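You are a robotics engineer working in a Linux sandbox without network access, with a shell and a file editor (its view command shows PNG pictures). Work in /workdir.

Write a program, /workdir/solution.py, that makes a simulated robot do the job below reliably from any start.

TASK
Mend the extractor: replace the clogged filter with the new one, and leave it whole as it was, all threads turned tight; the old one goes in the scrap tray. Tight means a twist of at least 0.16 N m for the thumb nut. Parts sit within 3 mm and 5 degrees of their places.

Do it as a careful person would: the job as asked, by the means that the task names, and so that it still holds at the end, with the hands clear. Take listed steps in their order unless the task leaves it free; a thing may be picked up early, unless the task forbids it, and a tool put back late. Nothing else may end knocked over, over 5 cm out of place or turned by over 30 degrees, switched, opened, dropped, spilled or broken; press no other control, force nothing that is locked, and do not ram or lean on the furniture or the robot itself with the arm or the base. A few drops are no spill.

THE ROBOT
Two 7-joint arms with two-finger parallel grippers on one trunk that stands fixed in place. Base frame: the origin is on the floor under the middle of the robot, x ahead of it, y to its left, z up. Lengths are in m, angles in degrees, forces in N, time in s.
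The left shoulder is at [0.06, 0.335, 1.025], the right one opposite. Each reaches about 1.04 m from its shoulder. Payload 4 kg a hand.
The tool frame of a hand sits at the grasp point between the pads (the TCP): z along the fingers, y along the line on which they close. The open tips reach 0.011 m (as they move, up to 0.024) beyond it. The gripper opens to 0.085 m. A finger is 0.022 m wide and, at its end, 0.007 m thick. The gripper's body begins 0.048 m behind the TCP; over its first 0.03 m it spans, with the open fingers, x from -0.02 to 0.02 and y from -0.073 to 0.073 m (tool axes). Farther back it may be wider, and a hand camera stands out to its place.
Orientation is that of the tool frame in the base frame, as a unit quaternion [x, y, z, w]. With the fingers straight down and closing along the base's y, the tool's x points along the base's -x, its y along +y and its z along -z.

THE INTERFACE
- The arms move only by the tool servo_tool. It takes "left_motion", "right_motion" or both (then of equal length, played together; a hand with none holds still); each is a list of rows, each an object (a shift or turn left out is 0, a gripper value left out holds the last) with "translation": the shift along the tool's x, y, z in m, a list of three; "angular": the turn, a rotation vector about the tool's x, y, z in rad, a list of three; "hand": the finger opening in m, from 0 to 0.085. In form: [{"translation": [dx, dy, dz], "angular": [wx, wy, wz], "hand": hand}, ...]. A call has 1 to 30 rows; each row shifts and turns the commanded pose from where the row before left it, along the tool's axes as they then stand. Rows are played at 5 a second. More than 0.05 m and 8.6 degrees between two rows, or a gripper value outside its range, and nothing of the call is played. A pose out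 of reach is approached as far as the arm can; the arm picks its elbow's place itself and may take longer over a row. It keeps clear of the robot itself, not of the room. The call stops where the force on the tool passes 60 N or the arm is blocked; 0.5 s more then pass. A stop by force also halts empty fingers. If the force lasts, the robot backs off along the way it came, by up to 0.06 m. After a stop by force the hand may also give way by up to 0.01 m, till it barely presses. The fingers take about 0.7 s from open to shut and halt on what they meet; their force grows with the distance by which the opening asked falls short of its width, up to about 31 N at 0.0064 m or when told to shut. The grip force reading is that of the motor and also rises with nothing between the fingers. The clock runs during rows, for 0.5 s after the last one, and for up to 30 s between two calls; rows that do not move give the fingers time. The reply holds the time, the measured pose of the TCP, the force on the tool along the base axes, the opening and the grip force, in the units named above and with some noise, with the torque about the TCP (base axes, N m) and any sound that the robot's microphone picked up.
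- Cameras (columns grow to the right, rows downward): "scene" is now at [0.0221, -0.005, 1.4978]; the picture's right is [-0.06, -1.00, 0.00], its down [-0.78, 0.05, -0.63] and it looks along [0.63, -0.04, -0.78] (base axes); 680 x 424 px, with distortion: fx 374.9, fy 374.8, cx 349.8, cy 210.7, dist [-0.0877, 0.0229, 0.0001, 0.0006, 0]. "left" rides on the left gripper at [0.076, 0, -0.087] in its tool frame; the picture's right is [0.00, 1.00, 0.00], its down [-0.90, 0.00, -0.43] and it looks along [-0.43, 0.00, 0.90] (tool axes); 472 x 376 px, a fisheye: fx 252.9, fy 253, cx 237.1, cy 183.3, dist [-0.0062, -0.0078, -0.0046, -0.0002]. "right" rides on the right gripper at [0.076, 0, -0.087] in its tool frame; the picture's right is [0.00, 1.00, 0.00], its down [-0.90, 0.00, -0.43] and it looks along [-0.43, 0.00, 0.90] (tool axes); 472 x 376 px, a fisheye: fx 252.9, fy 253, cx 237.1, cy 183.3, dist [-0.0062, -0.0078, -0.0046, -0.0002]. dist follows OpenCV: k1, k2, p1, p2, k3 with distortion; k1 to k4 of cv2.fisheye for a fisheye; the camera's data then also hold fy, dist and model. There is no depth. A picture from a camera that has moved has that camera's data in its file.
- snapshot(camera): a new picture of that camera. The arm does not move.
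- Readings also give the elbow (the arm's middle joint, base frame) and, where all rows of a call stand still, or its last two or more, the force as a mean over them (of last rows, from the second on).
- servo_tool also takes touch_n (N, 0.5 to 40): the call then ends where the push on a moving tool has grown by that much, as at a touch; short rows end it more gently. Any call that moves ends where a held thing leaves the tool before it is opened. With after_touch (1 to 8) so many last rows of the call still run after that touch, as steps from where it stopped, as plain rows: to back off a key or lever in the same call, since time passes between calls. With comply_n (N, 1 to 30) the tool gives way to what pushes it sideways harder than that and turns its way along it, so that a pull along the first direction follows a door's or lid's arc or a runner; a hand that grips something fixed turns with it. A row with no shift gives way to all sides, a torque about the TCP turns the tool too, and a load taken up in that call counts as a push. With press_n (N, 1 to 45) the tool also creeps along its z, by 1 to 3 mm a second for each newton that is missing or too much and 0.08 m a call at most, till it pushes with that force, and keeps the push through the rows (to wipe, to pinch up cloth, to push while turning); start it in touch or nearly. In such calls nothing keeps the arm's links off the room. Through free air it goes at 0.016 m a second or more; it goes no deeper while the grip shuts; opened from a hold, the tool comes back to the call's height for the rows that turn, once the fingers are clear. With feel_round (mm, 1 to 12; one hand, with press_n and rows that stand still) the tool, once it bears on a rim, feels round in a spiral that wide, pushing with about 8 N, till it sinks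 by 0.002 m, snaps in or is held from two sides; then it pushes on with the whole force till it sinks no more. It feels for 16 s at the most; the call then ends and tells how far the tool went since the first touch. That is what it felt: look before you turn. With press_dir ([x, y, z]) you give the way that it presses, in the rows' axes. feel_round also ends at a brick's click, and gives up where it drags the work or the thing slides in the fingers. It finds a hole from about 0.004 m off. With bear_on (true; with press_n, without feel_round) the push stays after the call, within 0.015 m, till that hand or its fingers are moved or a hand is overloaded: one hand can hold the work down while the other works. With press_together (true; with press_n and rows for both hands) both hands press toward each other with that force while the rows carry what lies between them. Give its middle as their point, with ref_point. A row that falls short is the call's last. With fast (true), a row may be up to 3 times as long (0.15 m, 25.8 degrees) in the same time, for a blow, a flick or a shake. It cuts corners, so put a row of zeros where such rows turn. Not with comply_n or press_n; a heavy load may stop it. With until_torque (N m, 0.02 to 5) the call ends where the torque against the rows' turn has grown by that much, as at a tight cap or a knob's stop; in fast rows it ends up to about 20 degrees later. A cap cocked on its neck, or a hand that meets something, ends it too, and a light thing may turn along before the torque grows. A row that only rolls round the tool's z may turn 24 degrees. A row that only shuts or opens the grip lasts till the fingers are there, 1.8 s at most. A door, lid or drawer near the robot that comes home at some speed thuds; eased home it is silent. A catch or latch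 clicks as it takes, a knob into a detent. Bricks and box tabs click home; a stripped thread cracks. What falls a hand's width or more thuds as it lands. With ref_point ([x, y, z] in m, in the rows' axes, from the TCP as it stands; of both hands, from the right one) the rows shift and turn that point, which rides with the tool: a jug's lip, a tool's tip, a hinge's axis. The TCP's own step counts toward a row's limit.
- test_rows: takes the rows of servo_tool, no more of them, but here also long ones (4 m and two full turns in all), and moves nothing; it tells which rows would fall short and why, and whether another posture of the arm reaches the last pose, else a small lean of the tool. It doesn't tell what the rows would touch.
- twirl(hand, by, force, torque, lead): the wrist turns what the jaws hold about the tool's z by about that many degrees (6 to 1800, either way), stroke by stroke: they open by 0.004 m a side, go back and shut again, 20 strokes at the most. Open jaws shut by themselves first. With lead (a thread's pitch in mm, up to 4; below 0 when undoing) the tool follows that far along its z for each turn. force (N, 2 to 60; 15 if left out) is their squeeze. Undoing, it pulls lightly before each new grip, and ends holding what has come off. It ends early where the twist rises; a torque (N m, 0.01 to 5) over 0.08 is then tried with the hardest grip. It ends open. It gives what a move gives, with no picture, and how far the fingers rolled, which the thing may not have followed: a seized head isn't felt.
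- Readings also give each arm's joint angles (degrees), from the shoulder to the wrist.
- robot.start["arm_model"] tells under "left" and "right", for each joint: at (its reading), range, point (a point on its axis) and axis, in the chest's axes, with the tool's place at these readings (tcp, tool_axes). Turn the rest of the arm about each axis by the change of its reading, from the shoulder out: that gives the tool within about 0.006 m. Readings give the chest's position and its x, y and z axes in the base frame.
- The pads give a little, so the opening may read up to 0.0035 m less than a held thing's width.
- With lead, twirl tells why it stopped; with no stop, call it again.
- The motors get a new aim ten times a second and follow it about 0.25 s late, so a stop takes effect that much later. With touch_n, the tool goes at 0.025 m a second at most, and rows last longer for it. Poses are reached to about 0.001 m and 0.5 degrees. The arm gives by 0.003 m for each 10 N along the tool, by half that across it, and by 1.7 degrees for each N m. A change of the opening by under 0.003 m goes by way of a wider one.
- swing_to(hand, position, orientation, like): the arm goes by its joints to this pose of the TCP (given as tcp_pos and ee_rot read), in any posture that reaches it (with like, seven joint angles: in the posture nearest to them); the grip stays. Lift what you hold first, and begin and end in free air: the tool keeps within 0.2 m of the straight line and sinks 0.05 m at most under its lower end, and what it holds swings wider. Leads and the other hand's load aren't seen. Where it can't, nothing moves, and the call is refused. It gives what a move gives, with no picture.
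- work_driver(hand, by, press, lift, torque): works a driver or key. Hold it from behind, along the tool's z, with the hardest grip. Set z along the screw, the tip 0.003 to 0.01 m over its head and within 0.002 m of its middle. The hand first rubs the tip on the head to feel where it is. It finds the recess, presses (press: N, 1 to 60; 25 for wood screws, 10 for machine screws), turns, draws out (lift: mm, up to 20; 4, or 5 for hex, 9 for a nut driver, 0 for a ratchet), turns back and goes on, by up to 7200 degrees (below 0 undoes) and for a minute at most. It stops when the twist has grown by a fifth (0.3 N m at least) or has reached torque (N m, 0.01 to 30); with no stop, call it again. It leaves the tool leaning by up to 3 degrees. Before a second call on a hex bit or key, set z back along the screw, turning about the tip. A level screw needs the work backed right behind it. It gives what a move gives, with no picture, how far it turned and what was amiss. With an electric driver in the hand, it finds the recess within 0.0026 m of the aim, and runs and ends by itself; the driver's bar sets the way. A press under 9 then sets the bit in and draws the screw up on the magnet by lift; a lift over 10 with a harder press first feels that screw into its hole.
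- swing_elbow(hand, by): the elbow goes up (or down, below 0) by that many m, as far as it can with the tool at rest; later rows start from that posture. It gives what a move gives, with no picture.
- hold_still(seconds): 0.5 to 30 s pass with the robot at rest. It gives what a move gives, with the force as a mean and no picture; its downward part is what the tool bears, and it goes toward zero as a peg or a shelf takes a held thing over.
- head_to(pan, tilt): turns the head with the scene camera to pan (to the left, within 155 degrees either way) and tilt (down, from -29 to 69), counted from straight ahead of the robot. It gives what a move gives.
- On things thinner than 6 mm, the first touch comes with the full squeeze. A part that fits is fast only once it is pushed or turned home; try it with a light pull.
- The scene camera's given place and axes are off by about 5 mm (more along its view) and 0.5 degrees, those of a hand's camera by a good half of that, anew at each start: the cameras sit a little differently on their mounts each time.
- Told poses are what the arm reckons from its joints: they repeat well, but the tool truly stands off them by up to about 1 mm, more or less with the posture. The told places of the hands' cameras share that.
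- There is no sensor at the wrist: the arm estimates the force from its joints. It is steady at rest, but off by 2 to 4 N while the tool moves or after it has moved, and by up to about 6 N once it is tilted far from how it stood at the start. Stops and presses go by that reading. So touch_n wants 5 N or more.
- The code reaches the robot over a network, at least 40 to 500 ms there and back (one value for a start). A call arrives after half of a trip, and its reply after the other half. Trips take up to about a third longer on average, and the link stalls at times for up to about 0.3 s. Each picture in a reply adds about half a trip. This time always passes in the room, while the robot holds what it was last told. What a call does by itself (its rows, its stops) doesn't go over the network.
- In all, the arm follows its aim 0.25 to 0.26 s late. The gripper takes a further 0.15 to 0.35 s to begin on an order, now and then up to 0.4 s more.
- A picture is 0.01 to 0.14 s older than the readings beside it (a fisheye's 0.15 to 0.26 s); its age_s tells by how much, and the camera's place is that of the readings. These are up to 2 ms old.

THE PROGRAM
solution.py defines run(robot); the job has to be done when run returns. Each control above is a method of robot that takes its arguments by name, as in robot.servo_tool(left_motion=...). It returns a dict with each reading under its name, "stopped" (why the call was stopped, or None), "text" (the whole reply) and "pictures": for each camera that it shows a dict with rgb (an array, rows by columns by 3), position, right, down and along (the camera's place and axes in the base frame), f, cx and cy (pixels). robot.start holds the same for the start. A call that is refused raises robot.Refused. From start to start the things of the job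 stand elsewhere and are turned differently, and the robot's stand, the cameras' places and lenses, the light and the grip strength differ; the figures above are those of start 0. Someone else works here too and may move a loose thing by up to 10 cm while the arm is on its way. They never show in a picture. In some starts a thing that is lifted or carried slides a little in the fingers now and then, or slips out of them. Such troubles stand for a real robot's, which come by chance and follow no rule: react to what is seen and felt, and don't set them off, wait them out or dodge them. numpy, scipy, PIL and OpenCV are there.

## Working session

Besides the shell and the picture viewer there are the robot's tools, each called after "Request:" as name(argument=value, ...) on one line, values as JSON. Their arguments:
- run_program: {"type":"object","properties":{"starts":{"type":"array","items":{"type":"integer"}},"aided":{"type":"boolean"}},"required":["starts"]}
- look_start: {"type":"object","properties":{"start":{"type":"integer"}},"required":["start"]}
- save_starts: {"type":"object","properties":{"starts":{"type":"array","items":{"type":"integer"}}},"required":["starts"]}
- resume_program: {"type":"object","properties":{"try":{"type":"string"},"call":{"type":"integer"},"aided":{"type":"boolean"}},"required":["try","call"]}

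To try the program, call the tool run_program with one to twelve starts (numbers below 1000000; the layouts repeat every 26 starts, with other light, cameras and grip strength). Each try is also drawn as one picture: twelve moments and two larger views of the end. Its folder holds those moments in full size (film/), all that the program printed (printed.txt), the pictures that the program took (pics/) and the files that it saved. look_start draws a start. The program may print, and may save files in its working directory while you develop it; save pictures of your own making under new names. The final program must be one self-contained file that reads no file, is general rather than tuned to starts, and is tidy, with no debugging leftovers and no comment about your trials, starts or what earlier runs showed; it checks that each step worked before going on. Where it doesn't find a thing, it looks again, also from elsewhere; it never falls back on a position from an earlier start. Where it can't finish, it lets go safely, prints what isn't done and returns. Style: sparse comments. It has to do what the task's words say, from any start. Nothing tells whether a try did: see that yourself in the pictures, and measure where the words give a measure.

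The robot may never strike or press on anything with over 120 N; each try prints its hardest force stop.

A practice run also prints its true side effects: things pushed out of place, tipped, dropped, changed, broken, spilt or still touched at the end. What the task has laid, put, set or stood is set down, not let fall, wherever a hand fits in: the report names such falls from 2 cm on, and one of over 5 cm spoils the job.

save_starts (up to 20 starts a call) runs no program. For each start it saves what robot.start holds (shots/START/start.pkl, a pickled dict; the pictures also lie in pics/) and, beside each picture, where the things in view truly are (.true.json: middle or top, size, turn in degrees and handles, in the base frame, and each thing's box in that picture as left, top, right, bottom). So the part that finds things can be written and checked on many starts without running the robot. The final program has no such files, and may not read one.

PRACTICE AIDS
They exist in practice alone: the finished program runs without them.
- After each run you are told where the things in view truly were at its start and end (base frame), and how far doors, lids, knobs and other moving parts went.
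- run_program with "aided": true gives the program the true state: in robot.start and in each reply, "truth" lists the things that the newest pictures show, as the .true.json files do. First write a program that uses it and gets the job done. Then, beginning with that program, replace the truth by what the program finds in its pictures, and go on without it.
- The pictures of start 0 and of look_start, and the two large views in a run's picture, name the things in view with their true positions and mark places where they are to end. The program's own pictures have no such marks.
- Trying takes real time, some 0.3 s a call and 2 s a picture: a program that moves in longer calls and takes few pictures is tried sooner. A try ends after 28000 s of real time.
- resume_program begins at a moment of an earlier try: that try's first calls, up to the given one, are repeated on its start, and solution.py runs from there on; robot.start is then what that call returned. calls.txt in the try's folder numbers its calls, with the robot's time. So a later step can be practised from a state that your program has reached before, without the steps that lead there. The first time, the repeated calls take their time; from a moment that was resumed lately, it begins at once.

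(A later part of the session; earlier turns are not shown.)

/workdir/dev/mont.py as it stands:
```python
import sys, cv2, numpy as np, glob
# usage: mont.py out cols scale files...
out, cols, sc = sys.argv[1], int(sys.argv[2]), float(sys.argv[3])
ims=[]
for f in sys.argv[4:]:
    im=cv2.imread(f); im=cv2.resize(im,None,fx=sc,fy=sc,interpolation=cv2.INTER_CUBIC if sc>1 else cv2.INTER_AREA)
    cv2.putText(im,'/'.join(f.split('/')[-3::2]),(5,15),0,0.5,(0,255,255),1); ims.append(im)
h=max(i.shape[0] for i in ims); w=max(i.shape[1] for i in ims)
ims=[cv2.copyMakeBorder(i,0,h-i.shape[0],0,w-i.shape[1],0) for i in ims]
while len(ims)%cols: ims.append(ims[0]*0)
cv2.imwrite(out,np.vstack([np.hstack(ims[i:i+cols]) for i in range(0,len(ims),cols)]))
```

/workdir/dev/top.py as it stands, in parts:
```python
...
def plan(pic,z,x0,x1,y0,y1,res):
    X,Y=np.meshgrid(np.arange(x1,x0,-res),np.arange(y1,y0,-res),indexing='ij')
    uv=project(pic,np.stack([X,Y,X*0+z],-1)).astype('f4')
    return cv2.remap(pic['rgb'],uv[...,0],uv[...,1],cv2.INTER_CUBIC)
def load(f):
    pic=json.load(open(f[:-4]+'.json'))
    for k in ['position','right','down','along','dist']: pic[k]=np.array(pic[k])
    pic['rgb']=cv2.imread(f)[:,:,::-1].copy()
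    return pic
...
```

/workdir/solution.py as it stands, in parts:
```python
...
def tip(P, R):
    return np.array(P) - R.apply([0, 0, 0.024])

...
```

```bash
cd /workdir; D=$(ls -d runs/* | tail -1); cat $D/printed.txt | cut -c1-220; ls $D/pics/*.png | wc -l;  python3 dev/mont.py dev/m.png 4 1.05 $(ls $D/pics/*right.png $D/pics/*left.png | tail -20)
```

```text
go [0.4212, 0.3794, 1.0008] e [1.2, -0.6, 0.8] f [-0.8, 3.1, -2.2] tz -0.05 gap 0.0451 q4,7 102.5 85.9 t 291.6  
[[-1.63931368e-16  1.00000000e+00 -2.77555756e-17]
 [ 9.78147601e-01  1.69135539e-16  2.07911691e-01]
 [ 2.07911691e-01  0.00000000e+00 -9.78147601e-01]]
go [0.6488, 0.0398, 0.924] e [-0.2, -0.2, 0.5] f [-1.0, 0.6, 0.3] tz 0.04 gap 0.0504 q4,7 39.7 71.7 t 297.2  
go [0.6493, 0.0398, 0.8845] e [0.3, -0.2, 1.0] f [0.5, 1.4, -0.7] tz 0.01 gap 0.0504 q4,7 44.6 74.3 t 299.7  
go [0.6492, 0.0398, 0.8525] e [0.2, -0.2, 1.5] f [1.3, -0.2, 0.4] tz 0.14 gap 0.0504 q4,7 47.3 75.7 t 302.0  
grip 30.8 [0.6494, 0.0397, 0.8524] e [0.4, -0.3, 1.4] f [0.8, 0.2, -0.2] tz 0.03 gap 0.0234 q4,7 47.3 75.7 t 304.8  
go [0.6489, 0.0402, 0.8609] e [-0.1, 0.2, 1.9] f [0.8, 0.8, -2.0] tz 0.01 gap 0.0234 q4,7 46.7 75.2 t 306.9  
    filter guard [0.649, 0.046, 0.839] -90.0 0
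go [0.6497, 0.0394, 0.8714] e [0.7, -0.6, 0.4] f [-0.1, 0.0, -1.0] tz 0.05 gap 0.0234 q4,7 45.7 74.7 t 310.0  
    filter guard [0.65, 0.045, 0.849] -90.0 0
go [0.6485, 0.0401, 0.8864] e [-0.5, 0.1, 0.4] f [0.7, 0.4, -2.2] tz -0.03 gap 0.0234 q4,7 44.3 73.9 t 311.9  
hold [0.6485, 0.0402, 0.886] e [-0.5, 0.2, 0.0] f [0.9, 0.9, -1.4] tz -0.03 gap 0.0234 q4,7 44.4 73.9 t 314.4  
go [0.7293, -0.1747, 0.8861] e [-0.7, 0.3, 0.1] f [1.0, 1.4, -2.6] tz -0.08 gap 0.0234 q4,7 38.9 91.4 t 316.9  
    filter guard [0.729, -0.17, 0.864] -90.0 0
go [0.7298, -0.1754, 0.7842] e [-0.2, -0.4, 0.7] f [1.3, -0.2, -0.5] tz -0.03 gap 0.0234 q4,7 46.4 96.0 t 319.2  
go [0.7301, -0.1753, 0.7743] e [0.0, 0.0, 0.0] f [1.1, 0.1, -0.4] tz 0.05 gap 0.0234 q4,7 46.5 96.2 t 322.0 stopped in row 9 (right hand): the force on the tool changed 
    filter guard [0.73, -0.17, 0.752] -90.0 0
grip 0.1 [0.7289, -0.1754, 0.7745] e [-1.2, -0.1, 0.2] f [1.2, 1.3, -0.8] tz 0.04 gap 0.0497 q4,7 46.8 96.2 t 324.0  
go [0.7298, -0.175, 0.824] e [-0.3, 0.3, -0.3] f [1.9, 0.3, 0.4] tz -0.06 gap 0.05 q4,7 44.3 94.0 t 325.4  
go [0.7297, -0.175, 0.9246] e [-0.4, 0.3, 0.3] f [0.9, 0.8, 0.1] tz 0.01 gap 0.0497 q4,7 33.5 88.8 t 327.6  
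go [0.6494, 0.0408, 0.9229] e [0.4, 0.8, -0.6] f [-0.2, -0.4, 0.0] tz -0.07 gap 0.0851 q4,7 39.2 71.4 t 331.2  
go [0.6498, 0.0406, 0.8731] e [0.8, 0.6, -0.4] f [1.6, 0.5, -0.5] tz 0.03 gap 0.0851 q4,7 45.0 73.8 t 333.1  
go [0.649, 0.0452, 0.8733] e [0.0, 0.2, -0.7] f [1.3, 0.0, -2.0] tz -0.07 gap 0.0851 q4,7 27.1 -23.4 t 337.1  
go [0.6493, 0.0453, 0.8739] e [0.3, 0.3, -0.1] f [0.8, 1.6, -0.5] tz -0.07 gap 0.0851 q4,7 27.1 -175.2 t 343.4  
go [0.6243, -0.0073, 0.869] e [19.1, -12.3, -0.7] f [0.3, -1.0, -1.1] tz 0.03 gap 0.0851 q4,7 100.6 -125.0 t 346.9  
go [0.6175, -0.2728, 0.9593] e [167.5, 77.2, -40.7] f [1.0, -0.1, 0.3] tz -0.06 gap 0.0851 q4,7 85.2 -175.2 t 350.9  
go [0.6479, 0.0435, 0.895] e [-1.1, -1.5, 1.0] f [-0.1, 1.8, -1.1] tz 0.0 gap 0.0 q4,7 44.8 51.8 t 354.7  
go [0.6479, 0.0426, 0.8504] e [-1.1, -2.4, 1.4] f [1.2, 2.8, -1.1] tz 0.11 gap 0.0 q4,7 49.2 50.6 t 356.5  
go [0.6479, 0.0429, 0.8401] e [0.0, 0.0, 0.0] f [0.3, 4.2, 0.8] tz 0.17 gap 0.0 q4,7 49.9 49.7 t 359.3 stopped in row 10 (left hand): the force on the tool changed 
go [0.6495, 0.045, 0.8483] e [0.5, 0.0, -0.7] f [1.8, 2.5, -2.1] tz 0.0 gap 0.0 q4,7 49.2 50.1 t 360.4  
go [0.6488, 0.0837, 0.8486] e [-0.2, -1.3, -0.4] f [-0.3, 1.8, -1.9] tz -0.05 gap 0.0 q4,7 55.0 52.0 t 361.5  
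go [0.6499, 0.0853, 0.8274] e [0.0, 0.0, 0.0] f [0.7, 3.8, 0.1] tz 0.2 gap 0.0 q4,7 56.2 51.7 t 365.2 stopped in row 14 (left hand): the force on the tool changed 
go [0.6491, 0.0852, 0.8537] e [0.1, 0.2, -0.3] f [-0.9, 2.0, -0.7] tz -0.02 gap 0.0 q4,7 54.5 52.4 t 366.9  
go [0.6485, 0.0452, 0.8541] e [-0.5, 0.2, 0.1] f [0.1, 3.0, -2.6] tz 0.0 gap 0.0301 q4,7 48.9 50.8 t 368.5  
22
```

View /workdir/dev/m.png

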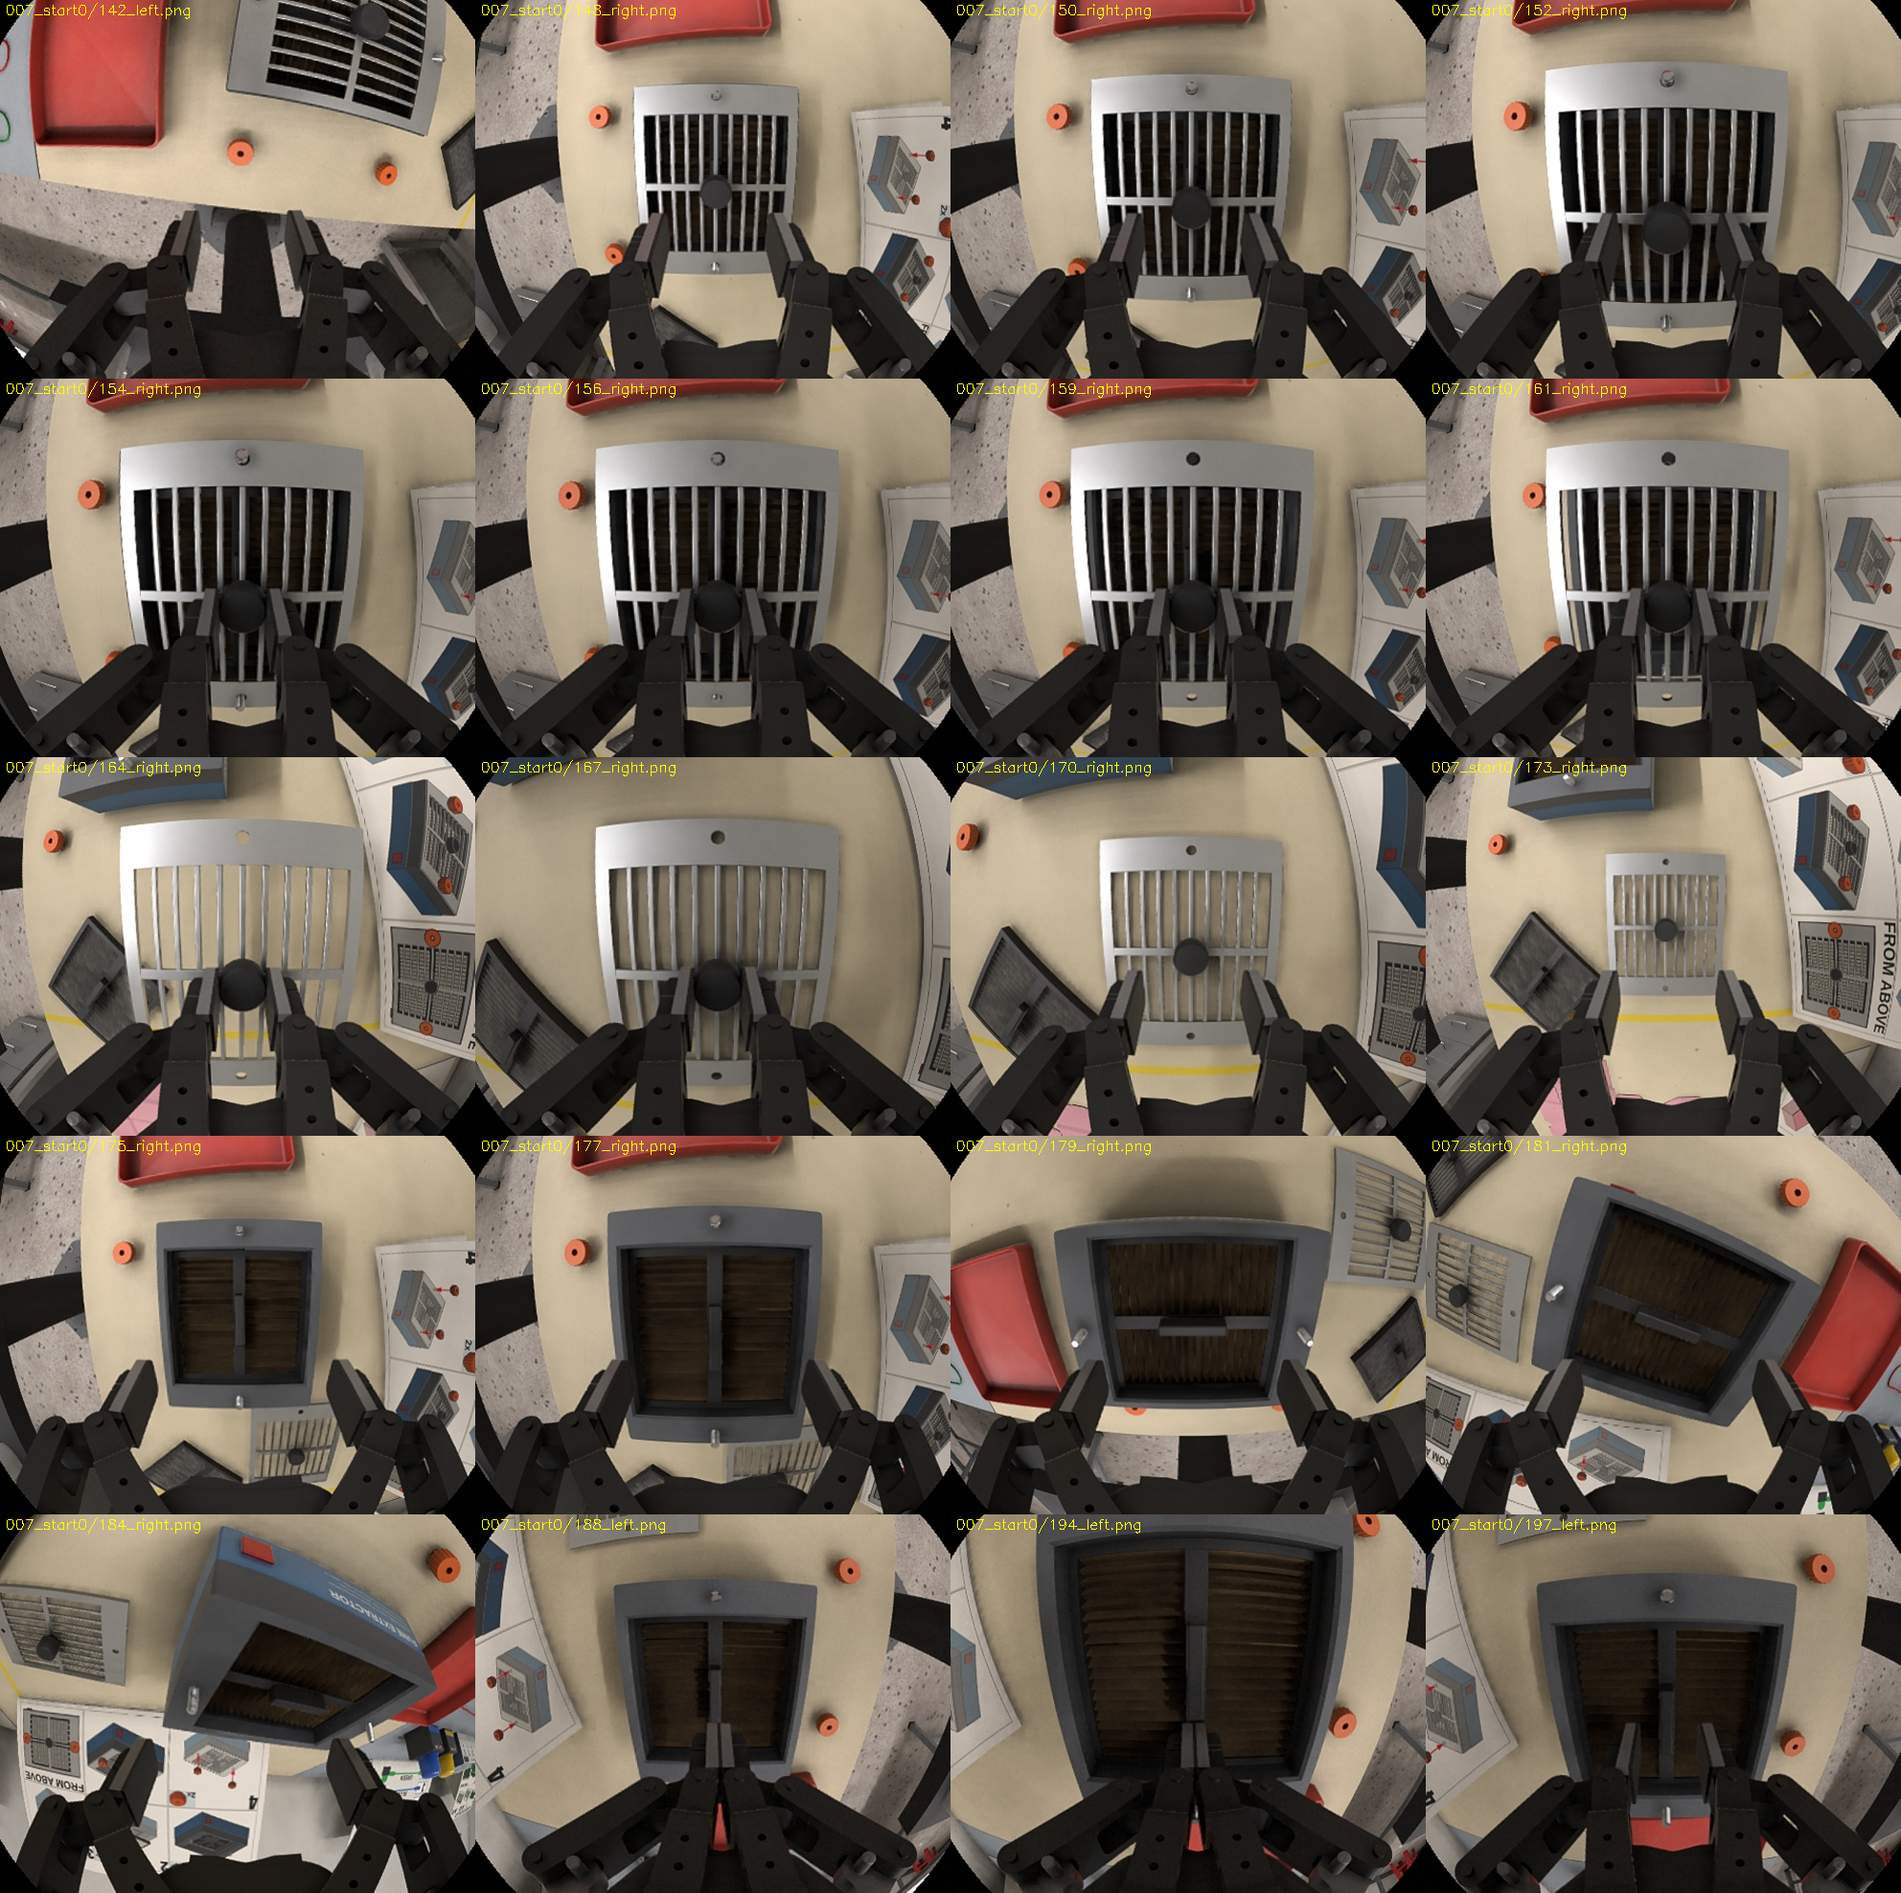

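```bash
cd /workdir; tail -3 runs/007_start0/calls.txt; cat > dev/meas.py <<'E'
import sys; sys.path.insert(0,'dev')
from top import *
def pl(f,z,cx,cy,h=0.1,res=0.0003,g=1.0):
    im=plan(load(f),z,cx-h,cx+h,cy-h,cy+h,res)[:666,:666,::-1].astype(float)
    im=(255*(im/255)**g).astype('u1').copy()
    for k in range(-9,10):
        a=int(round((h+k*0.01)/res)); L=14 if k%5 else 30
        cv2.line(im,(a,333-4),(a,333+4),(0,255,0),1); cv2.line(im,(333-4,a),(333+4,a),(0,255,0),1)
        cv2.line(im,(a,0),(a,L),(0,255,0),1); cv2.line(im,(0,a),(L,a),(0,255,0),1)
    return im
D='runs/007_start0/pics/'
ims=[pl(D+'177_right.png',0.818,0.649,0.045,g=0.55),pl(D+'179_right.png',0.818,0.649,0.045,g=0.55),pl(D+'150_right.png',0.822,0.649,0.045,g=0.8),
 pl('runs/003_start0/pics/006_right.png',0.752,0.57,-0.232,g=0.6),pl('runs/003_start0/pics/003_right.png',0.752,0.57,-0.232,g=0.6),pl(D+'170_right.png',0.744,0.73,-0.17)]
cv2.imwrite('dev/m.png',np.vstack([np.hstack(ims[:3]),np.hstack(ims[3:])]))
E
python3 dev/meas.py
```

```text
161 366.9 s servo_tool
162 368.5 s servo_tool
163 368.9 s snapshot
```

View /workdir/dev/m.png

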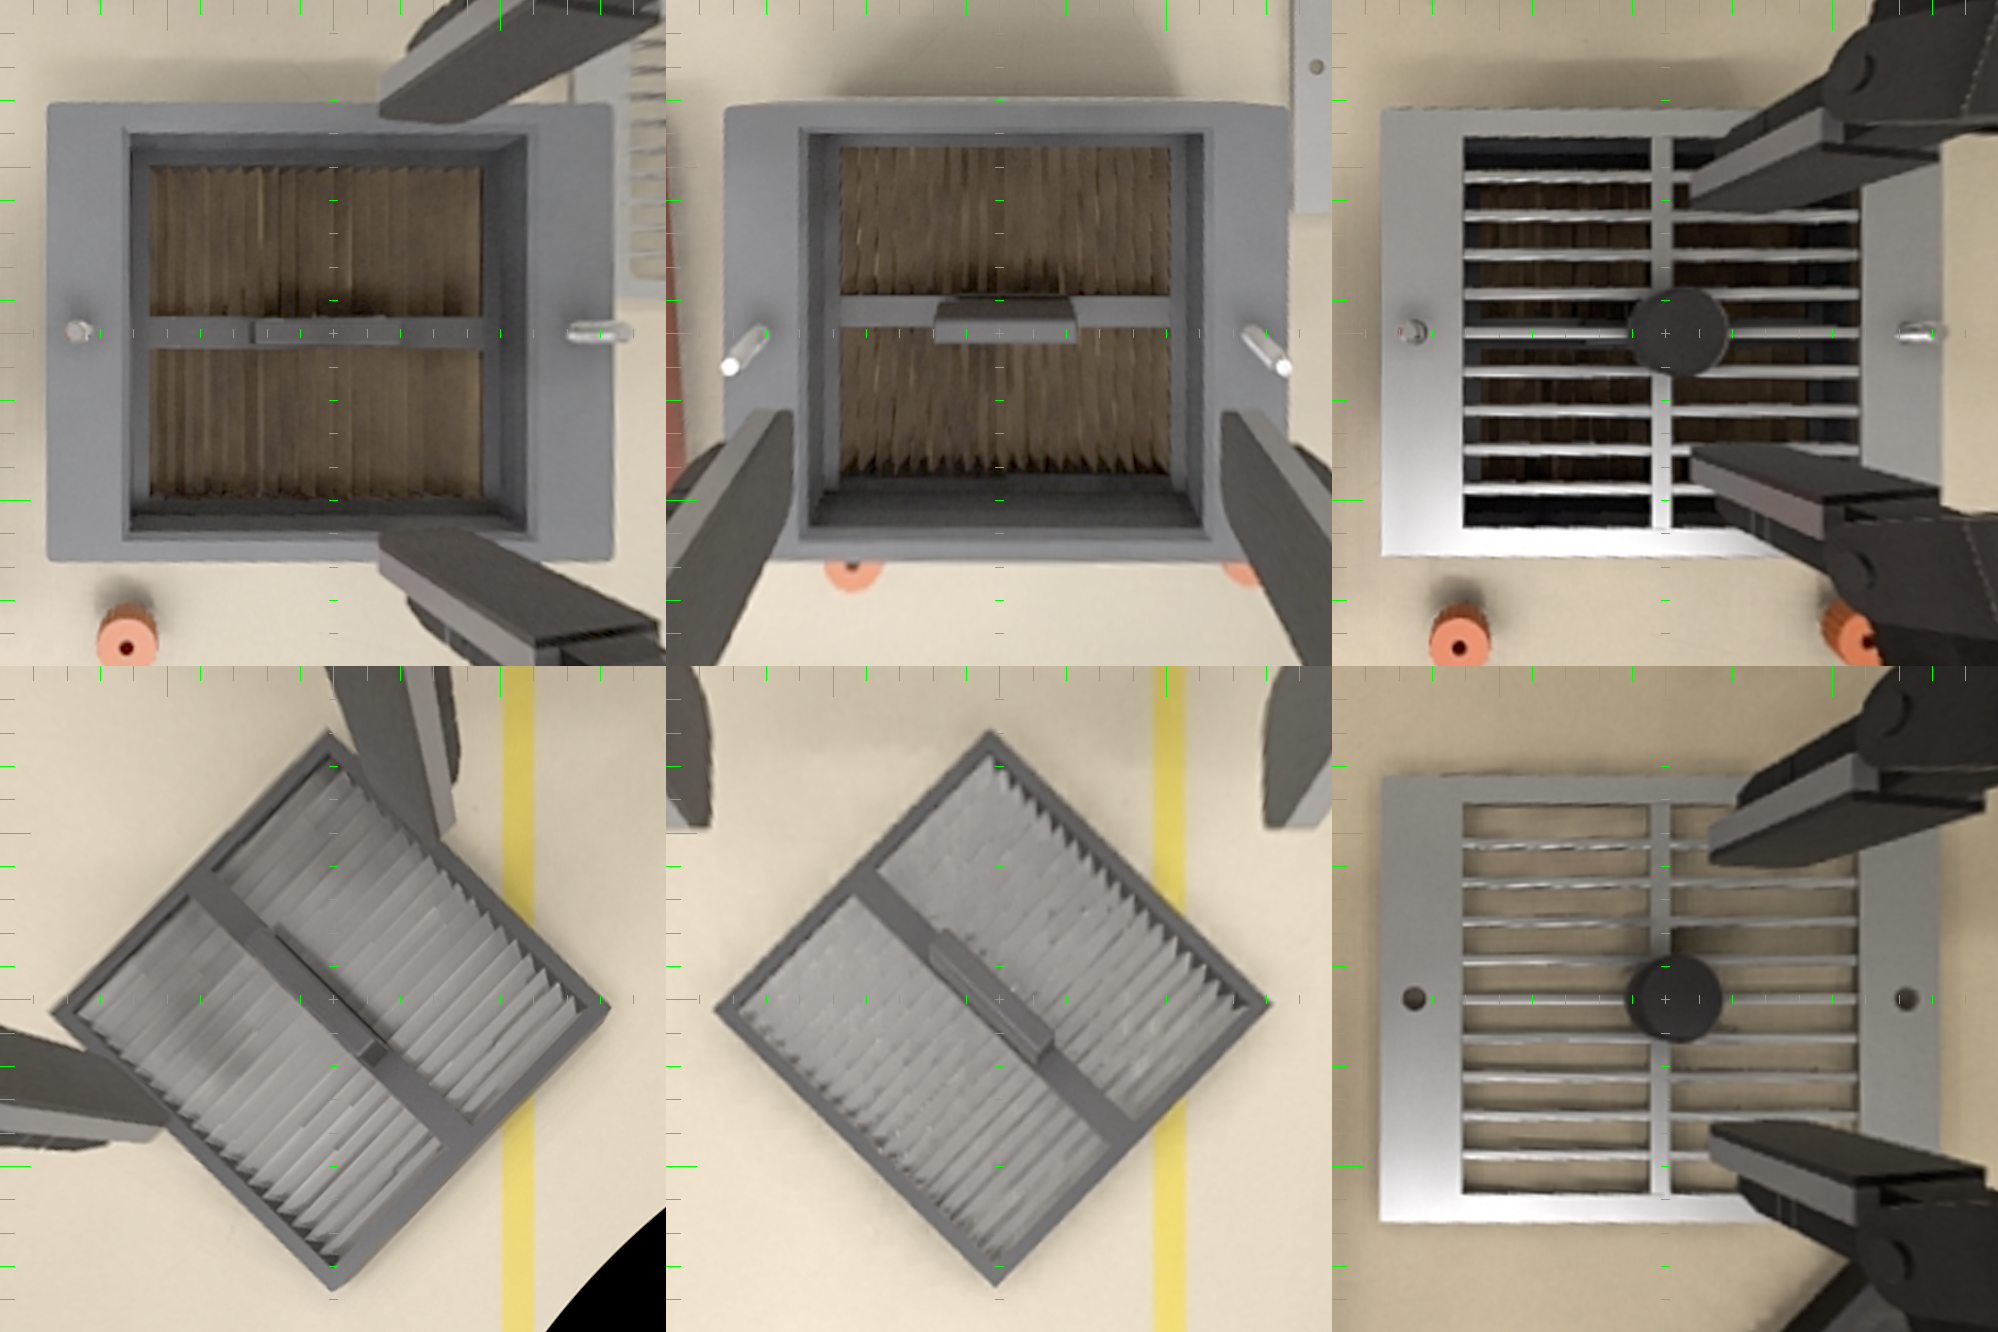

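```bash
cd /workdir; cat > dev/lib1.py <<'E'
import numpy as np, cv2, pickle
from scipy.spatial.transform import Rotation as Rot
def rz(a): return Rot.from_euler('z', a, degrees=True)
def down(yaw=0.0, lean=0.0):
    return rz(yaw) * Rot.from_euler('y', 180 + lean, degrees=True)
class Arm:
    def __init__(s, robot, side):
        s.r, s.side = robot, side
        s.mid = 160 if side == 'left' else -160
        s.take(robot.start)
    def take(s, rep):
        s.rep = rep
        s.p = np.array(rep[s.side + '_tcp_pos'], float)
        s.R = Rot.from_quat(rep[s.side + '_ee_rot'])
        s.gap = rep[s.side + '_finger_gap']
        s.f = np.array(rep[s.side + '_contact_force'], float)
        s.t = np.array(rep[s.side + '_torque'], float)
        s.q = np.array(rep[s.side + '_joint angles'], float)
        s.tip = s.p + s.R.apply([0, 0, 0.024])
        return rep
    def yaw(s, R):
        y = R.apply([0, 1, 0])
        return (np.degrees(np.arctan2(-y[0], y[1])) - s.mid + 180) % 360 + s.mid - 180
    def rows(s, tip, R=None, step=0.04, turn=8.0, hand=None, rest=1):
        R = s.R if R is None else R
        p = np.array(tip, float) - R.apply([0, 0, 0.024])
        y0, y1 = s.yaw(s.R), s.yaw(R)
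        S0 = rz(-y0) * s.R
        sw = (S0.inv() * rz(-y1) * R).as_rotvec()
        n = int(max(1, np.ceil(np.linalg.norm(p - s.p) / step), np.ceil((abs(y1 - y0) + np.degrees(np.linalg.norm(sw))) / turn)))
        Rs = [rz(y0 + (y1 - y0) * i / n) * S0 * Rot.from_rotvec(sw * i / n) for i in range(n + 1)]
        out = [dict(translation=a.inv().apply((p - s.p) / n).tolist(), angular=(a.inv() * b).as_rotvec().tolist()) for a, b in zip(Rs, Rs[1:])]
        if hand is not None: out[0]['hand'] = hand
        return out + [{}] * rest
    def play(s, rows, **kw):
        for i in range(0, len(rows), 30):
            rep = s.take(s.r.servo_tool(**{s.side + '_motion': rows[i:i + 30]}, **kw))
            if rep['stopped']: break
        return rep
    def log(s, tag, e=None):
        print(tag, np.round(s.tip, 4).tolist(), '' if e is None else np.round((s.tip - e) * 1000, 1).tolist(), 'f', s.f.tolist(), 'tz', s.t[2], 'gap', s.gap, 't', s.rep['clock'], (s.rep['stopped'] or '')[:70], [(k, v) for k, v in s.rep.items() if not k.startswith(('left_', 'right_', 'chest', 'head', 'text', 'stopped', 'clock', 'truth', 'pictures', 'left j', 'right j'))] or '')
    def go(s, tip, R=None, step=0.04, turn=8.0, hand=None, rest=1, quiet=False, **kw):
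        rep = s.play(s.rows(tip, R, step, turn, hand, rest), **kw)
        if not quiet: s.log('go', tip)
        return rep
    def fine(s, tip, R):
        s.go(tip, R, step=0.02, rest=2, quiet=True)
        es=[np.round((s.tip - tip) * 1000, 1).tolist()]
        for i in range(3):
            if np.linalg.norm(s.tip - tip) < 0.0004: break
            s.go(tip, R, rest=2, quiet=True); es.append(np.round((s.tip - tip) * 1000, 1).tolist())
        print('fine', es)
    def grip(s, w):
        rep = s.play([dict(hand=w)])
        s.log('grip')
        return rep
    def snap(s):
        return s.r.snapshot(camera=s.side)
def tr(rep, keys=('filter','nut','extractor')):
    print('   ', '; '.join('%s %s %s %s' % (t['name'], t['centre'], t['yaw'], t['tilt']) for t in rep['truth'] if any(k in t['name'] for k in keys)))
Z=np.array([0,0,1.0])
E
cat dev/lib1.py > solution.py; cat >> solution.py <<'E'

def run(robot):
    L, A = Arm(robot, 'left'), Arm(robot, 'right')
    A.take(robot.swing_to(hand='right', position=[0.45, -0.35, 1.0], orientation=down(-90).as_quat().tolist(), like=[25, 15, 0, 95, 0, 75, 100])); A.log('swing'); print(A.q)
    c = np.array([0.649, 0.045, 0.0])
    R = down(90, 0)
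    L.fine(c + 0.806 * Z, R); L.grip(0); L.snap()
    L.go(c + 0.85 * Z, R, step=0.01); tr(L.snap(), ['clog'])
    t = np.array([0.607, 0.272, 0])
    R = down(94)
    L.go(t + 0.85 * Z, R); L.snap()
    L.go(t + 0.77 * Z, R)
    L.go(t + 0.75 * Z, R, step=0.002, touch_n=6); L.grip(0.03)
    L.go(t + 0.85 * Z, R); tr(L.snap(), ['clog'])
    L.go([0.42, 0.38, 1.0], down(90), quiet=True)
    R = down(-90, 12)
    A.go(c + 0.87 * Z, R, hand=0.085); A.snap()
    n = np.array([0.57, -0.232, 0])
    R = down(-134, 12)
    A.go(n + 0.87 * Z, R, hand=0.03); A.snap()
    A.go(n + 0.79 * Z, R); A.snap()
    A.fine(n + 0.7555 * Z, R); A.grip(0); A.snap()
    A.go(n + 0.87 * Z, R); tr(A.snap(), ['new'])
    R = down(-90, 12)
    A.go(c + 0.865 * Z, R); tr(A.snap(), ['new'])
    A.fine(c + [0.002, 0.002, 0.84], R); tr(A.snap(), ['new'])
    A.go(c + [0.002, 0.002, 0.80], R, step=0.002, touch_n=8); tr(A.snap(), ['new', 'extr'])
    A.grip(0.03)
    A.go(c + 0.87 * Z, R, hand=0.05); tr(A.snap(), ['new', 'extr'])
    g = np.array([0.73, -0.17, 0])
    A.go(g + 0.87 * Z, R, quiet=True); A.go(g + 0.78 * Z, R, quiet=True)
    A.fine(g + 0.7495 * Z, R); A.grip(0)
    A.go(g + 0.865 * Z, R, quiet=True); A.go(c + 0.865 * Z, R, quiet=True)
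    A.fine(c + [0.0015, 0, 0.85], R); tr(A.snap(), ['guard', 'extr'])
    A.go(A.tip - 0.03 * Z, R, step=0.002, touch_n=6); tr(A.snap(), ['guard', 'extr'])
    if A.tip[2] > 0.832:
        rep = A.play([{}] * 10, press_n=8, feel_round=3, press_dir=A.R.inv().apply(-Z).tolist()); A.log('feel'); print(rep['stopped']); tr(A.snap(), ['guard', 'extr'])
    A.grip(0.05)
    A.go(c + 0.87 * Z, R); tr(A.snap(), ['guard', 'extr'])
    n = np.array([0.521, -0.06, 0])
    R = down(-90)
    A.go(n + 0.87 * Z, R, quiet=True); A.go(n + 0.78 * Z, R, quiet=True); A.snap()
    A.fine(n + 0.746 * Z, R); A.grip(0); A.snap()
    A.go(n + 0.86 * Z, R, quiet=True)
    s = np.array([0.649, -0.028, 0])
    A.go(s + [0, -0.03, 0.86], R, quiet=True); A.snap()
    A.fine(s + [0, 0, 0.846], R); tr(A.snap(), ['nut'])
    A.go(A.tip - 0.02 * Z, R, step=0.001, touch_n=6); tr(A.snap(), ['nut'])
E
```

```text
(no output)
```

Request:
resume_program(try="007_start0", call=162, aided=true)

```text
start 0: the program ran to its end; ended at 509 s after 76 calls; force stops 0; side effects: fx nut1 is still touched; picture: runs/008_start0/film.png
truly, at the start (base frame, m): new filter middle [0.57, -0.232, 0.752], turned 46.0 degrees; filter guard middle [0.648, 0.045, 0.83], turned -90.0 degrees; thumb nut middle [0.648, 0.118, 0.831], turned -90.0 degrees; thumb nut middle [0.648, -0.028, 0.831], turned -90.0 degrees; clogged filter middle [0.648, 0.045, 0.804], turned -90.0 degrees; scrap top [0.607, 0.272, 0.744], turned -86.0 degrees; scrap tray middle [0.607, 0.272, 0.755], turned -86.0 degrees; pink mailer left inner wall middle [0.598, -0.39, 0.741], turned to -0.0 degrees (shut 90.0, open 0.0); fume extractor middle [0.648, 0.045, 0.787], turned -90.0 degrees; pink mailer left front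 ear middle [0.52, -0.459, 0.741], turned to -0.0 degrees (shut 90.0, open 0.0); pink mailer left wall top middle [0.598, -0.42, 0.741], turned to -0.0 degrees (shut 90.0, open 0.0)
truly, at the end (base frame, m): new filter middle [0.649, 0.045, 0.804], turned 90.0 degrees; filter guard middle [0.648, 0.044, 0.83], turned -90.0 degrees; thumb nut middle [0.519, 0.109, 0.749], turned 24.0 degrees; thumb nut middle [0.649, -0.028, 0.837], turned 4.0 degrees; clogged filter middle [0.606, 0.272, 0.756], turned -86.0 degrees; scrap top [0.607, 0.272, 0.744], turned -86.0 degrees; fume extractor middle [0.649, 0.045, 0.787], turned -90.0 degrees; leaflet middle [0.951, -0.065, 0.873], turned -77.0 degrees; scrap tray middle [0.607, 0.272, 0.755], turned -86.0 degrees; green lead middle [0.523, 0.522, 0.742]; red lead middle [0.623, 0.522, 0.742]; pink mailer left inner wall middle [0.598, -0.39, 0.741], turned to -0.0 degrees (shut 90.0, open 0.0); green plug middle [0.501, 0.644, 0.746], turned -86.0 degrees; green plug middle [0.545, 0.644, 0.746], turned -98.0 degrees; pink mailer left wall top middle [0.598, -0.42, 0.741], turned to -0.0 degrees (shut 90.0, open 0.0); red plug middle [0.601, 0.644, 0.746], turned -82.0 degrees
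truly, parts that move: pink mailer left inner wall turns from 90 (shut) to 0 (open) degrees: -0 at the start, -0 to -0 on the way, -0 at the end; pink mailer left front ear turns from 90 (shut) to 0 (open) degrees: -0 at the start, -0 to -0 on the way, -0 at the end; pink mailer left wall top turns from 90 (shut) to 0 (open) degrees: -0 at the start, -0 to -0 on the way, -0 at the end; pink mailer left outer wall turns from 90 (shut) to 0 (open) degrees: -0 at the start, -0 to -0 on the way, -0 at the end; pink mailer front wall turns from 90 (shut) to 0 (open) degrees: 0 at the start, 0 to 0 on the way, 0 at the end; pink mailer left back ear turns from 90 (shut) to 0 (open) degrees: 0 at the start, 0 to 0 on the way, 0 at the end; pink mailer right front ear turns from 90 (shut) to 0 (open) degrees: -0 at the start, -0 to -0 on the way, -0 at the end; pink mailer left lid wing turns from 90 (shut) to 0 (open) degrees: 0 at the start, 0 to 0 on the way, 0 at the end
tz -0.1 gap 0.008 t 427.6  
    new filter [0.649, 0.044, 0.862] 90.0 0
fine [[0.5, 0.3, -0.8], [-0.5, -0.5, 0.6], [0.0, 0.5, -0.6], [0.8, -0.5, 0.2]]
    new filter [0.652, 0.046, 0.836] 90.0 0
go [0.6499, 0.0468, 0.8326] [-1.1, -0.2, 32.6] f [-0.7, 0.2, -1.0] tz 0.05 gap 0.008 t 437.7 stopped in row 9 (right hand): the force on the tool changed by as muc 
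    new filter [0.65, 0.047, 0.829] 90.0 0; fume extractor [0.649, 0.045, 0.787] -90.0 0
grip [0.6512, 0.0469, 0.8327]  f [0.4, 0.0, 0.8] tz 0.04 gap 0.0301 t 439.8  
go [0.649, 0.0458, 0.8693] [-0.0, 0.8, -0.7] f [1.2, -0.7, -0.7] tz -0.05 gap 0.05 t 441.8  
    new filter [0.652, 0.046, 0.817] 90.0 13; fume extractor [0.649, 0.045, 0.787] -90.0 0
fine [[-0.2, -0.6, -0.1], [0.1, -0.4, 0.1], [0.3, 0.9, 0.2], [0.2, -0.2, 0.3]]
grip [0.7299, -0.1705, 0.749]  f [0.0, -0.6, -0.6] tz -0.08 gap 0.0234 t 455.6  
fine [[0.1, -0.3, 0.3], [0.1, -0.2, 0.1]]
    filter guard [0.651, 0.045, 0.853] -90.0 0; fume extractor [0.649, 0.045, 0.787] -90.0 0
go [0.6509, 0.0452, 0.8426] [0.2, 0.4, 22.5] f [1.0, -0.8, -0.4] tz 0.01 gap 0.0234 t 467.1 stopped in row 7 (right hand): the force on the tool changed by as muc 
    filter guard [0.651, 0.045, 0.846] -90.0 0; fume extractor [0.649, 0.045, 0.787] -90.0 0
feel [0.648, 0.0441, 0.8266]  f [1.2, 1.6, 1.5] tz 0.02 gap 0.0234 t 477.4 stopped in row 10 (right hand): it sank and bears again, or is held fr [('the right tool went since the first touch', [-0.0028, -0.0012, -0.016])]
stopped in row 10 (right hand): it sank and bears again, or is held from two sides; the commanded pose is now the measured one
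    filter guard [0.648, 0.044, 0.83] -90.0 0; fume extractor [0.649, 0.045, 0.787] -90.0 0
grip [0.6479, 0.0442, 0.8267]  f [0.1, 1.6, 0.8] tz -0.05 gap 0.0497 t 479.5  
go [0.6496, 0.0447, 0.8703] [0.6, -0.3, 0.3] f [0.3, 0.4, 0.1] tz -0.01 gap 0.05 t 481.0  
    filter guard [0.648, 0.044, 0.83] -90.0 0; fume extractor [0.649, 0.045, 0.787] -90.0 0
fine [[-0.5, 0.3, -0.5], [-0.3, 0.6, 0.6], [0.3, -0.5, -0.5], [-0.5, 0.1, 0.4]]
grip [0.5206, -0.0599, 0.7464]  f [1.4, 0.0, -0.3] tz -0.06 gap 0.0259 t 494.4  
fine [[0.2, 0.4, -0.3], [-0.2, -0.1, 0.2]]
    thumb nut [0.519, 0.109, 0.749] 24.0 0; thumb nut [0.649, -0.028, 0.849] 3.0 0
go [0.6488, -0.0278, 0.8344] [-0.0, 0.3, 8.2] f [-0.4, 1.3, 0.7] tz 0.05 gap 0.0259 t 508.1 stopped in row 17 (right hand): the force on the tool changed by as mu 
    thumb nut [0.519, 0.109, 0.749] 24.0 0; thumb nut [0.649, -0.028, 0.837] 4.0 0
```

```bash
cd /workdir; D=$(ls -d runs/* | tail -1); cat $D/printed.txt | cut -c1-260; tail -1 $D/calls.txt
```

```text
swing [0.4503, -0.3496, 0.976]  f [0.3, 0.3, 0.0] tz -0.03 gap 0.0851 t 383.3  
[12.5 14.  19.7 99.8 -5.2 66.9 98.5]
fine [[0.1, -0.2, -0.1]]
grip [0.6492, 0.0448, 0.806]  f [1.3, 1.9, -1.1] tz 0.09 gap 0.008 t 386.7  
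go [0.6489, 0.0448, 0.8498] [-0.1, -0.2, -0.2] f [2.1, 3.1, -1.9] tz 0.02 gap 0.008 t 389.4  
    clogged filter [0.648, 0.046, 0.848] -90.0 1
go [0.608, 0.2723, 0.8506] [1.0, 0.3, 0.6] f [2.2, 1.8, -1.9] tz 0.01 gap 0.008 t 392.3  
go [0.6067, 0.2718, 0.7691] [-0.3, -0.2, -0.9] f [0.5, 3.2, -2.4] tz 0.1 gap 0.008 t 394.6  
go [0.6069, 0.2715, 0.7579] [-0.1, -0.5, 7.9] f [0.0, 3.7, 0.0] tz 0.15 gap 0.008 t 397.4 stopped in row 9 (left hand): the force on the tool changed by as much 
grip [0.607, 0.2716, 0.758]  f [1.3, 2.2, -1.3] tz 0.04 gap 0.0301 t 399.1  
go [0.6071, 0.2715, 0.8503] [0.1, -0.5, 0.3] f [1.5, 4.2, -1.3] tz 0.0 gap 0.0301 t 400.8  
    clogged filter [0.606, 0.272, 0.756] -86.0 0
go [0.6496, 0.0448, 0.8698] [0.6, -0.2, -0.2] f [1.6, -0.4, 0.4] tz 0.0 gap 0.0851 t 407.6  
go [0.5698, -0.2328, 0.8699] [-0.2, -0.8, -0.1] f [0.3, 1.2, 0.0] tz -0.19 gap 0.0304 t 410.9  
go [0.57, -0.2314, 0.7898] [0.0, 0.6, -0.2] f [0.9, -0.3, -0.8] tz 0.0 gap 0.0304 t 412.9  
fine [[-0.6, -0.7, 0.4], [1.0, 0.6, -0.4], [-0.2, -0.5, -0.4], [-0.2, 0.5, 0.7]]
grip [0.5698, -0.2315, 0.7562]  f [-0.5, -0.2, 0.4] tz -0.04 gap 0.008 t 421.3  
go [0.5701, -0.2323, 0.8694] [0.1, -0.3, -0.6] f [0.6, -0.2, -0.5] tz -0.04 gap 0.008 t 423.6  
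    new filter [0.57, -0.232, 0.866] 46.0 0
go [0.6488, 0.0444, 0.8653] [-0.2, -0.6, 0.3] f [1.0, 0.1, -0.3] tz -0.1 gap 0.008 t 427.6  
    new filter [0.649, 0.044, 0.862] 90.0 0
fine [[0.5, 0.3, -0.8], [-0.5, -0.5, 0.6], [0.0, 0.5, -0.6], [0.8, -0.5, 0.2]]
    new filter [0.652, 0.046, 0.836] 90.0 0
go [0.6499, 0.0468, 0.8326] [-1.1, -0.2, 32.6] f [-0.7, 0.2, -1.0] tz 0.05 gap 0.008 t 437.7 stopped in row 9 (right hand): the force on the tool changed by as muc 
    new filter [0.65, 0.047, 0.829] 90.0 0; fume extractor [0.649, 0.045, 0.787] -90.0 0
grip [0.6512, 0.0469, 0.8327]  f [0.4, 0.0, 0.8] tz 0.04 gap 0.0301 t 439.8  
go [0.649, 0.0458, 0.8693] [-0.0, 0.8, -0.7] f [1.2, -0.7, -0.7] tz -0.05 gap 0.05 t 441.8  
    new filter [0.652, 0.046, 0.817] 90.0 13; fume extractor [0.649, 0.045, 0.787] -90.0 0
fine [[-0.2, -0.6, -0.1], [0.1, -0.4, 0.1], [0.3, 0.9, 0.2], [0.2, -0.2, 0.3]]
grip [0.7299, -0.1705, 0.749]  f [0.0, -0.6, -0.6] tz -0.08 gap 0.0234 t 455.6  
fine [[0.1, -0.3, 0.3], [0.1, -0.2, 0.1]]
    filter guard [0.651, 0.045, 0.853] -90.0 0; fume extractor [0.649, 0.045, 0.787] -90.0 0
go [0.6509, 0.0452, 0.8426] [0.2, 0.4, 22.5] f [1.0, -0.8, -0.4] tz 0.01 gap 0.0234 t 467.1 stopped in row 7 (right hand): the force on the tool changed by as muc 
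    filter guard [0.651, 0.045, 0.846] -90.0 0; fume extractor [0.649, 0.045, 0.787] -90.0 0
feel [0.648, 0.0441, 0.8266]  f [1.2, 1.6, 1.5] tz 0.02 gap 0.0234 t 477.4 stopped in row 10 (right hand): it sank and bears again, or is held fr [('the right tool went since the first touch', [-0.0028, -0.0012, -0.016])]
stopped in row 10 (right hand): it sank and bears again, or is held from two sides; the commanded pose is now the measured one
    filter guard [0.648, 0.044, 0.83] -90.0 0; fume extractor [0.649, 0.045, 0.787] -90.0 0
grip [0.6479, 0.0442, 0.8267]  f [0.1, 1.6, 0.8] tz -0.05 gap 0.0497 t 479.5  
go [0.6496, 0.0447, 0.8703] [0.6, -0.3, 0.3] f [0.3, 0.4, 0.1] tz -0.01 gap 0.05 t 481.0  
    filter guard [0.648, 0.044, 0.83] -90.0 0; fume extractor [0.649, 0.045, 0.787] -90.0 0
fine [[-0.5, 0.3, -0.5], [-0.3, 0.6, 0.6], [0.3, -0.5, -0.5], [-0.5, 0.1, 0.4]]
grip [0.5206, -0.0599, 0.7464]  f [1.4, 0.0, -0.3] tz -0.06 gap 0.0259 t 494.4  
fine [[0.2, 0.4, -0.3], [-0.2, -0.1, 0.2]]
    thumb nut [0.519, 0.109, 0.749] 24.0 0; thumb nut [0.649, -0.028, 0.849] 3.0 0
go [0.6488, -0.0278, 0.8344] [-0.0, 0.3, 8.2] f [-0.4, 1.3, 0.7] tz 0.05 gap 0.0259 t 508.1 stopped in row 17 (right hand): the force on the tool changed by as mu 
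    thumb nut [0.519, 0.109, 0.749] 24.0 0; thumb nut [0.649, -0.028, 0.837] 4.0 0
238 508.5 s snapshot
```

```bash
cd /workdir; cat dev/lib1.py > solution.py; cat >> solution.py <<'E'

def roll(A, deg, drop=0.0, pre=(), **kw):
    n = int(np.ceil(abs(deg) / 24 - 1e-6))
    row = dict(angular=[0, 0, np.radians(deg / n) * 0.9999], translation=[0, 0, drop / n])
    A.play(list(pre) + [row] * n, **kw); A.log('roll %d q7 %.0f q3 %.0f' % (deg, A.q[6], A.q[2]))

def run(robot):
    A = Arm(robot, 'right')
    roll(A, 130, 0.0012, until_torque=0.15); tr(A.snap(), ['nut'])
    A.go(A.tip + 0.003 * Z); tr(A.snap(), ['nut'])
    A.go(A.tip - 0.0005 * Z)
    for i in range(10):
        roll(A, -220, 0, pre=[dict(hand=0.036)])
        roll(A, 220, 0.0006, pre=[dict(hand=0.0)], until_torque=0.15)
        if i in (0, 4) or i > 6: tr(A.snap(), ['nut', 'extr'])
        if A.rep['stopped']: break
    A.take(robot.hold_still(seconds=1)); A.log('hold')
    A.grip(0.036); tr(A.snap(), ['nut', 'extr'])
    rep = A.take(robot.twirl(hand='right', by=360, force=30, torque=0.25, lead=1.0)); A.log('twirl'); print(rep['stopped']); tr(A.snap(), ['nut', 'extr'])
    A.grip(0.0)
    for i in range(10):
        roll(A, 2)
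    tr(A.snap(), ['nut', 'extr'])
    A.grip(0.036)
    A.grip(0.0)
    for i in range(10):
        roll(A, -3)
    tr(A.snap(), ['nut', 'extr'])
E
D=runs/008_start0; python3 dev/mont.py dev/m.png 4 1.05 $(ls $D/pics/*right.png $D/pics/*left.png | sort | tail -22 | sed -n '1p;3p;4p;5p;7p;9p;11p;13p;14p;18p;20p;21p')
```

```text
(no output)
```

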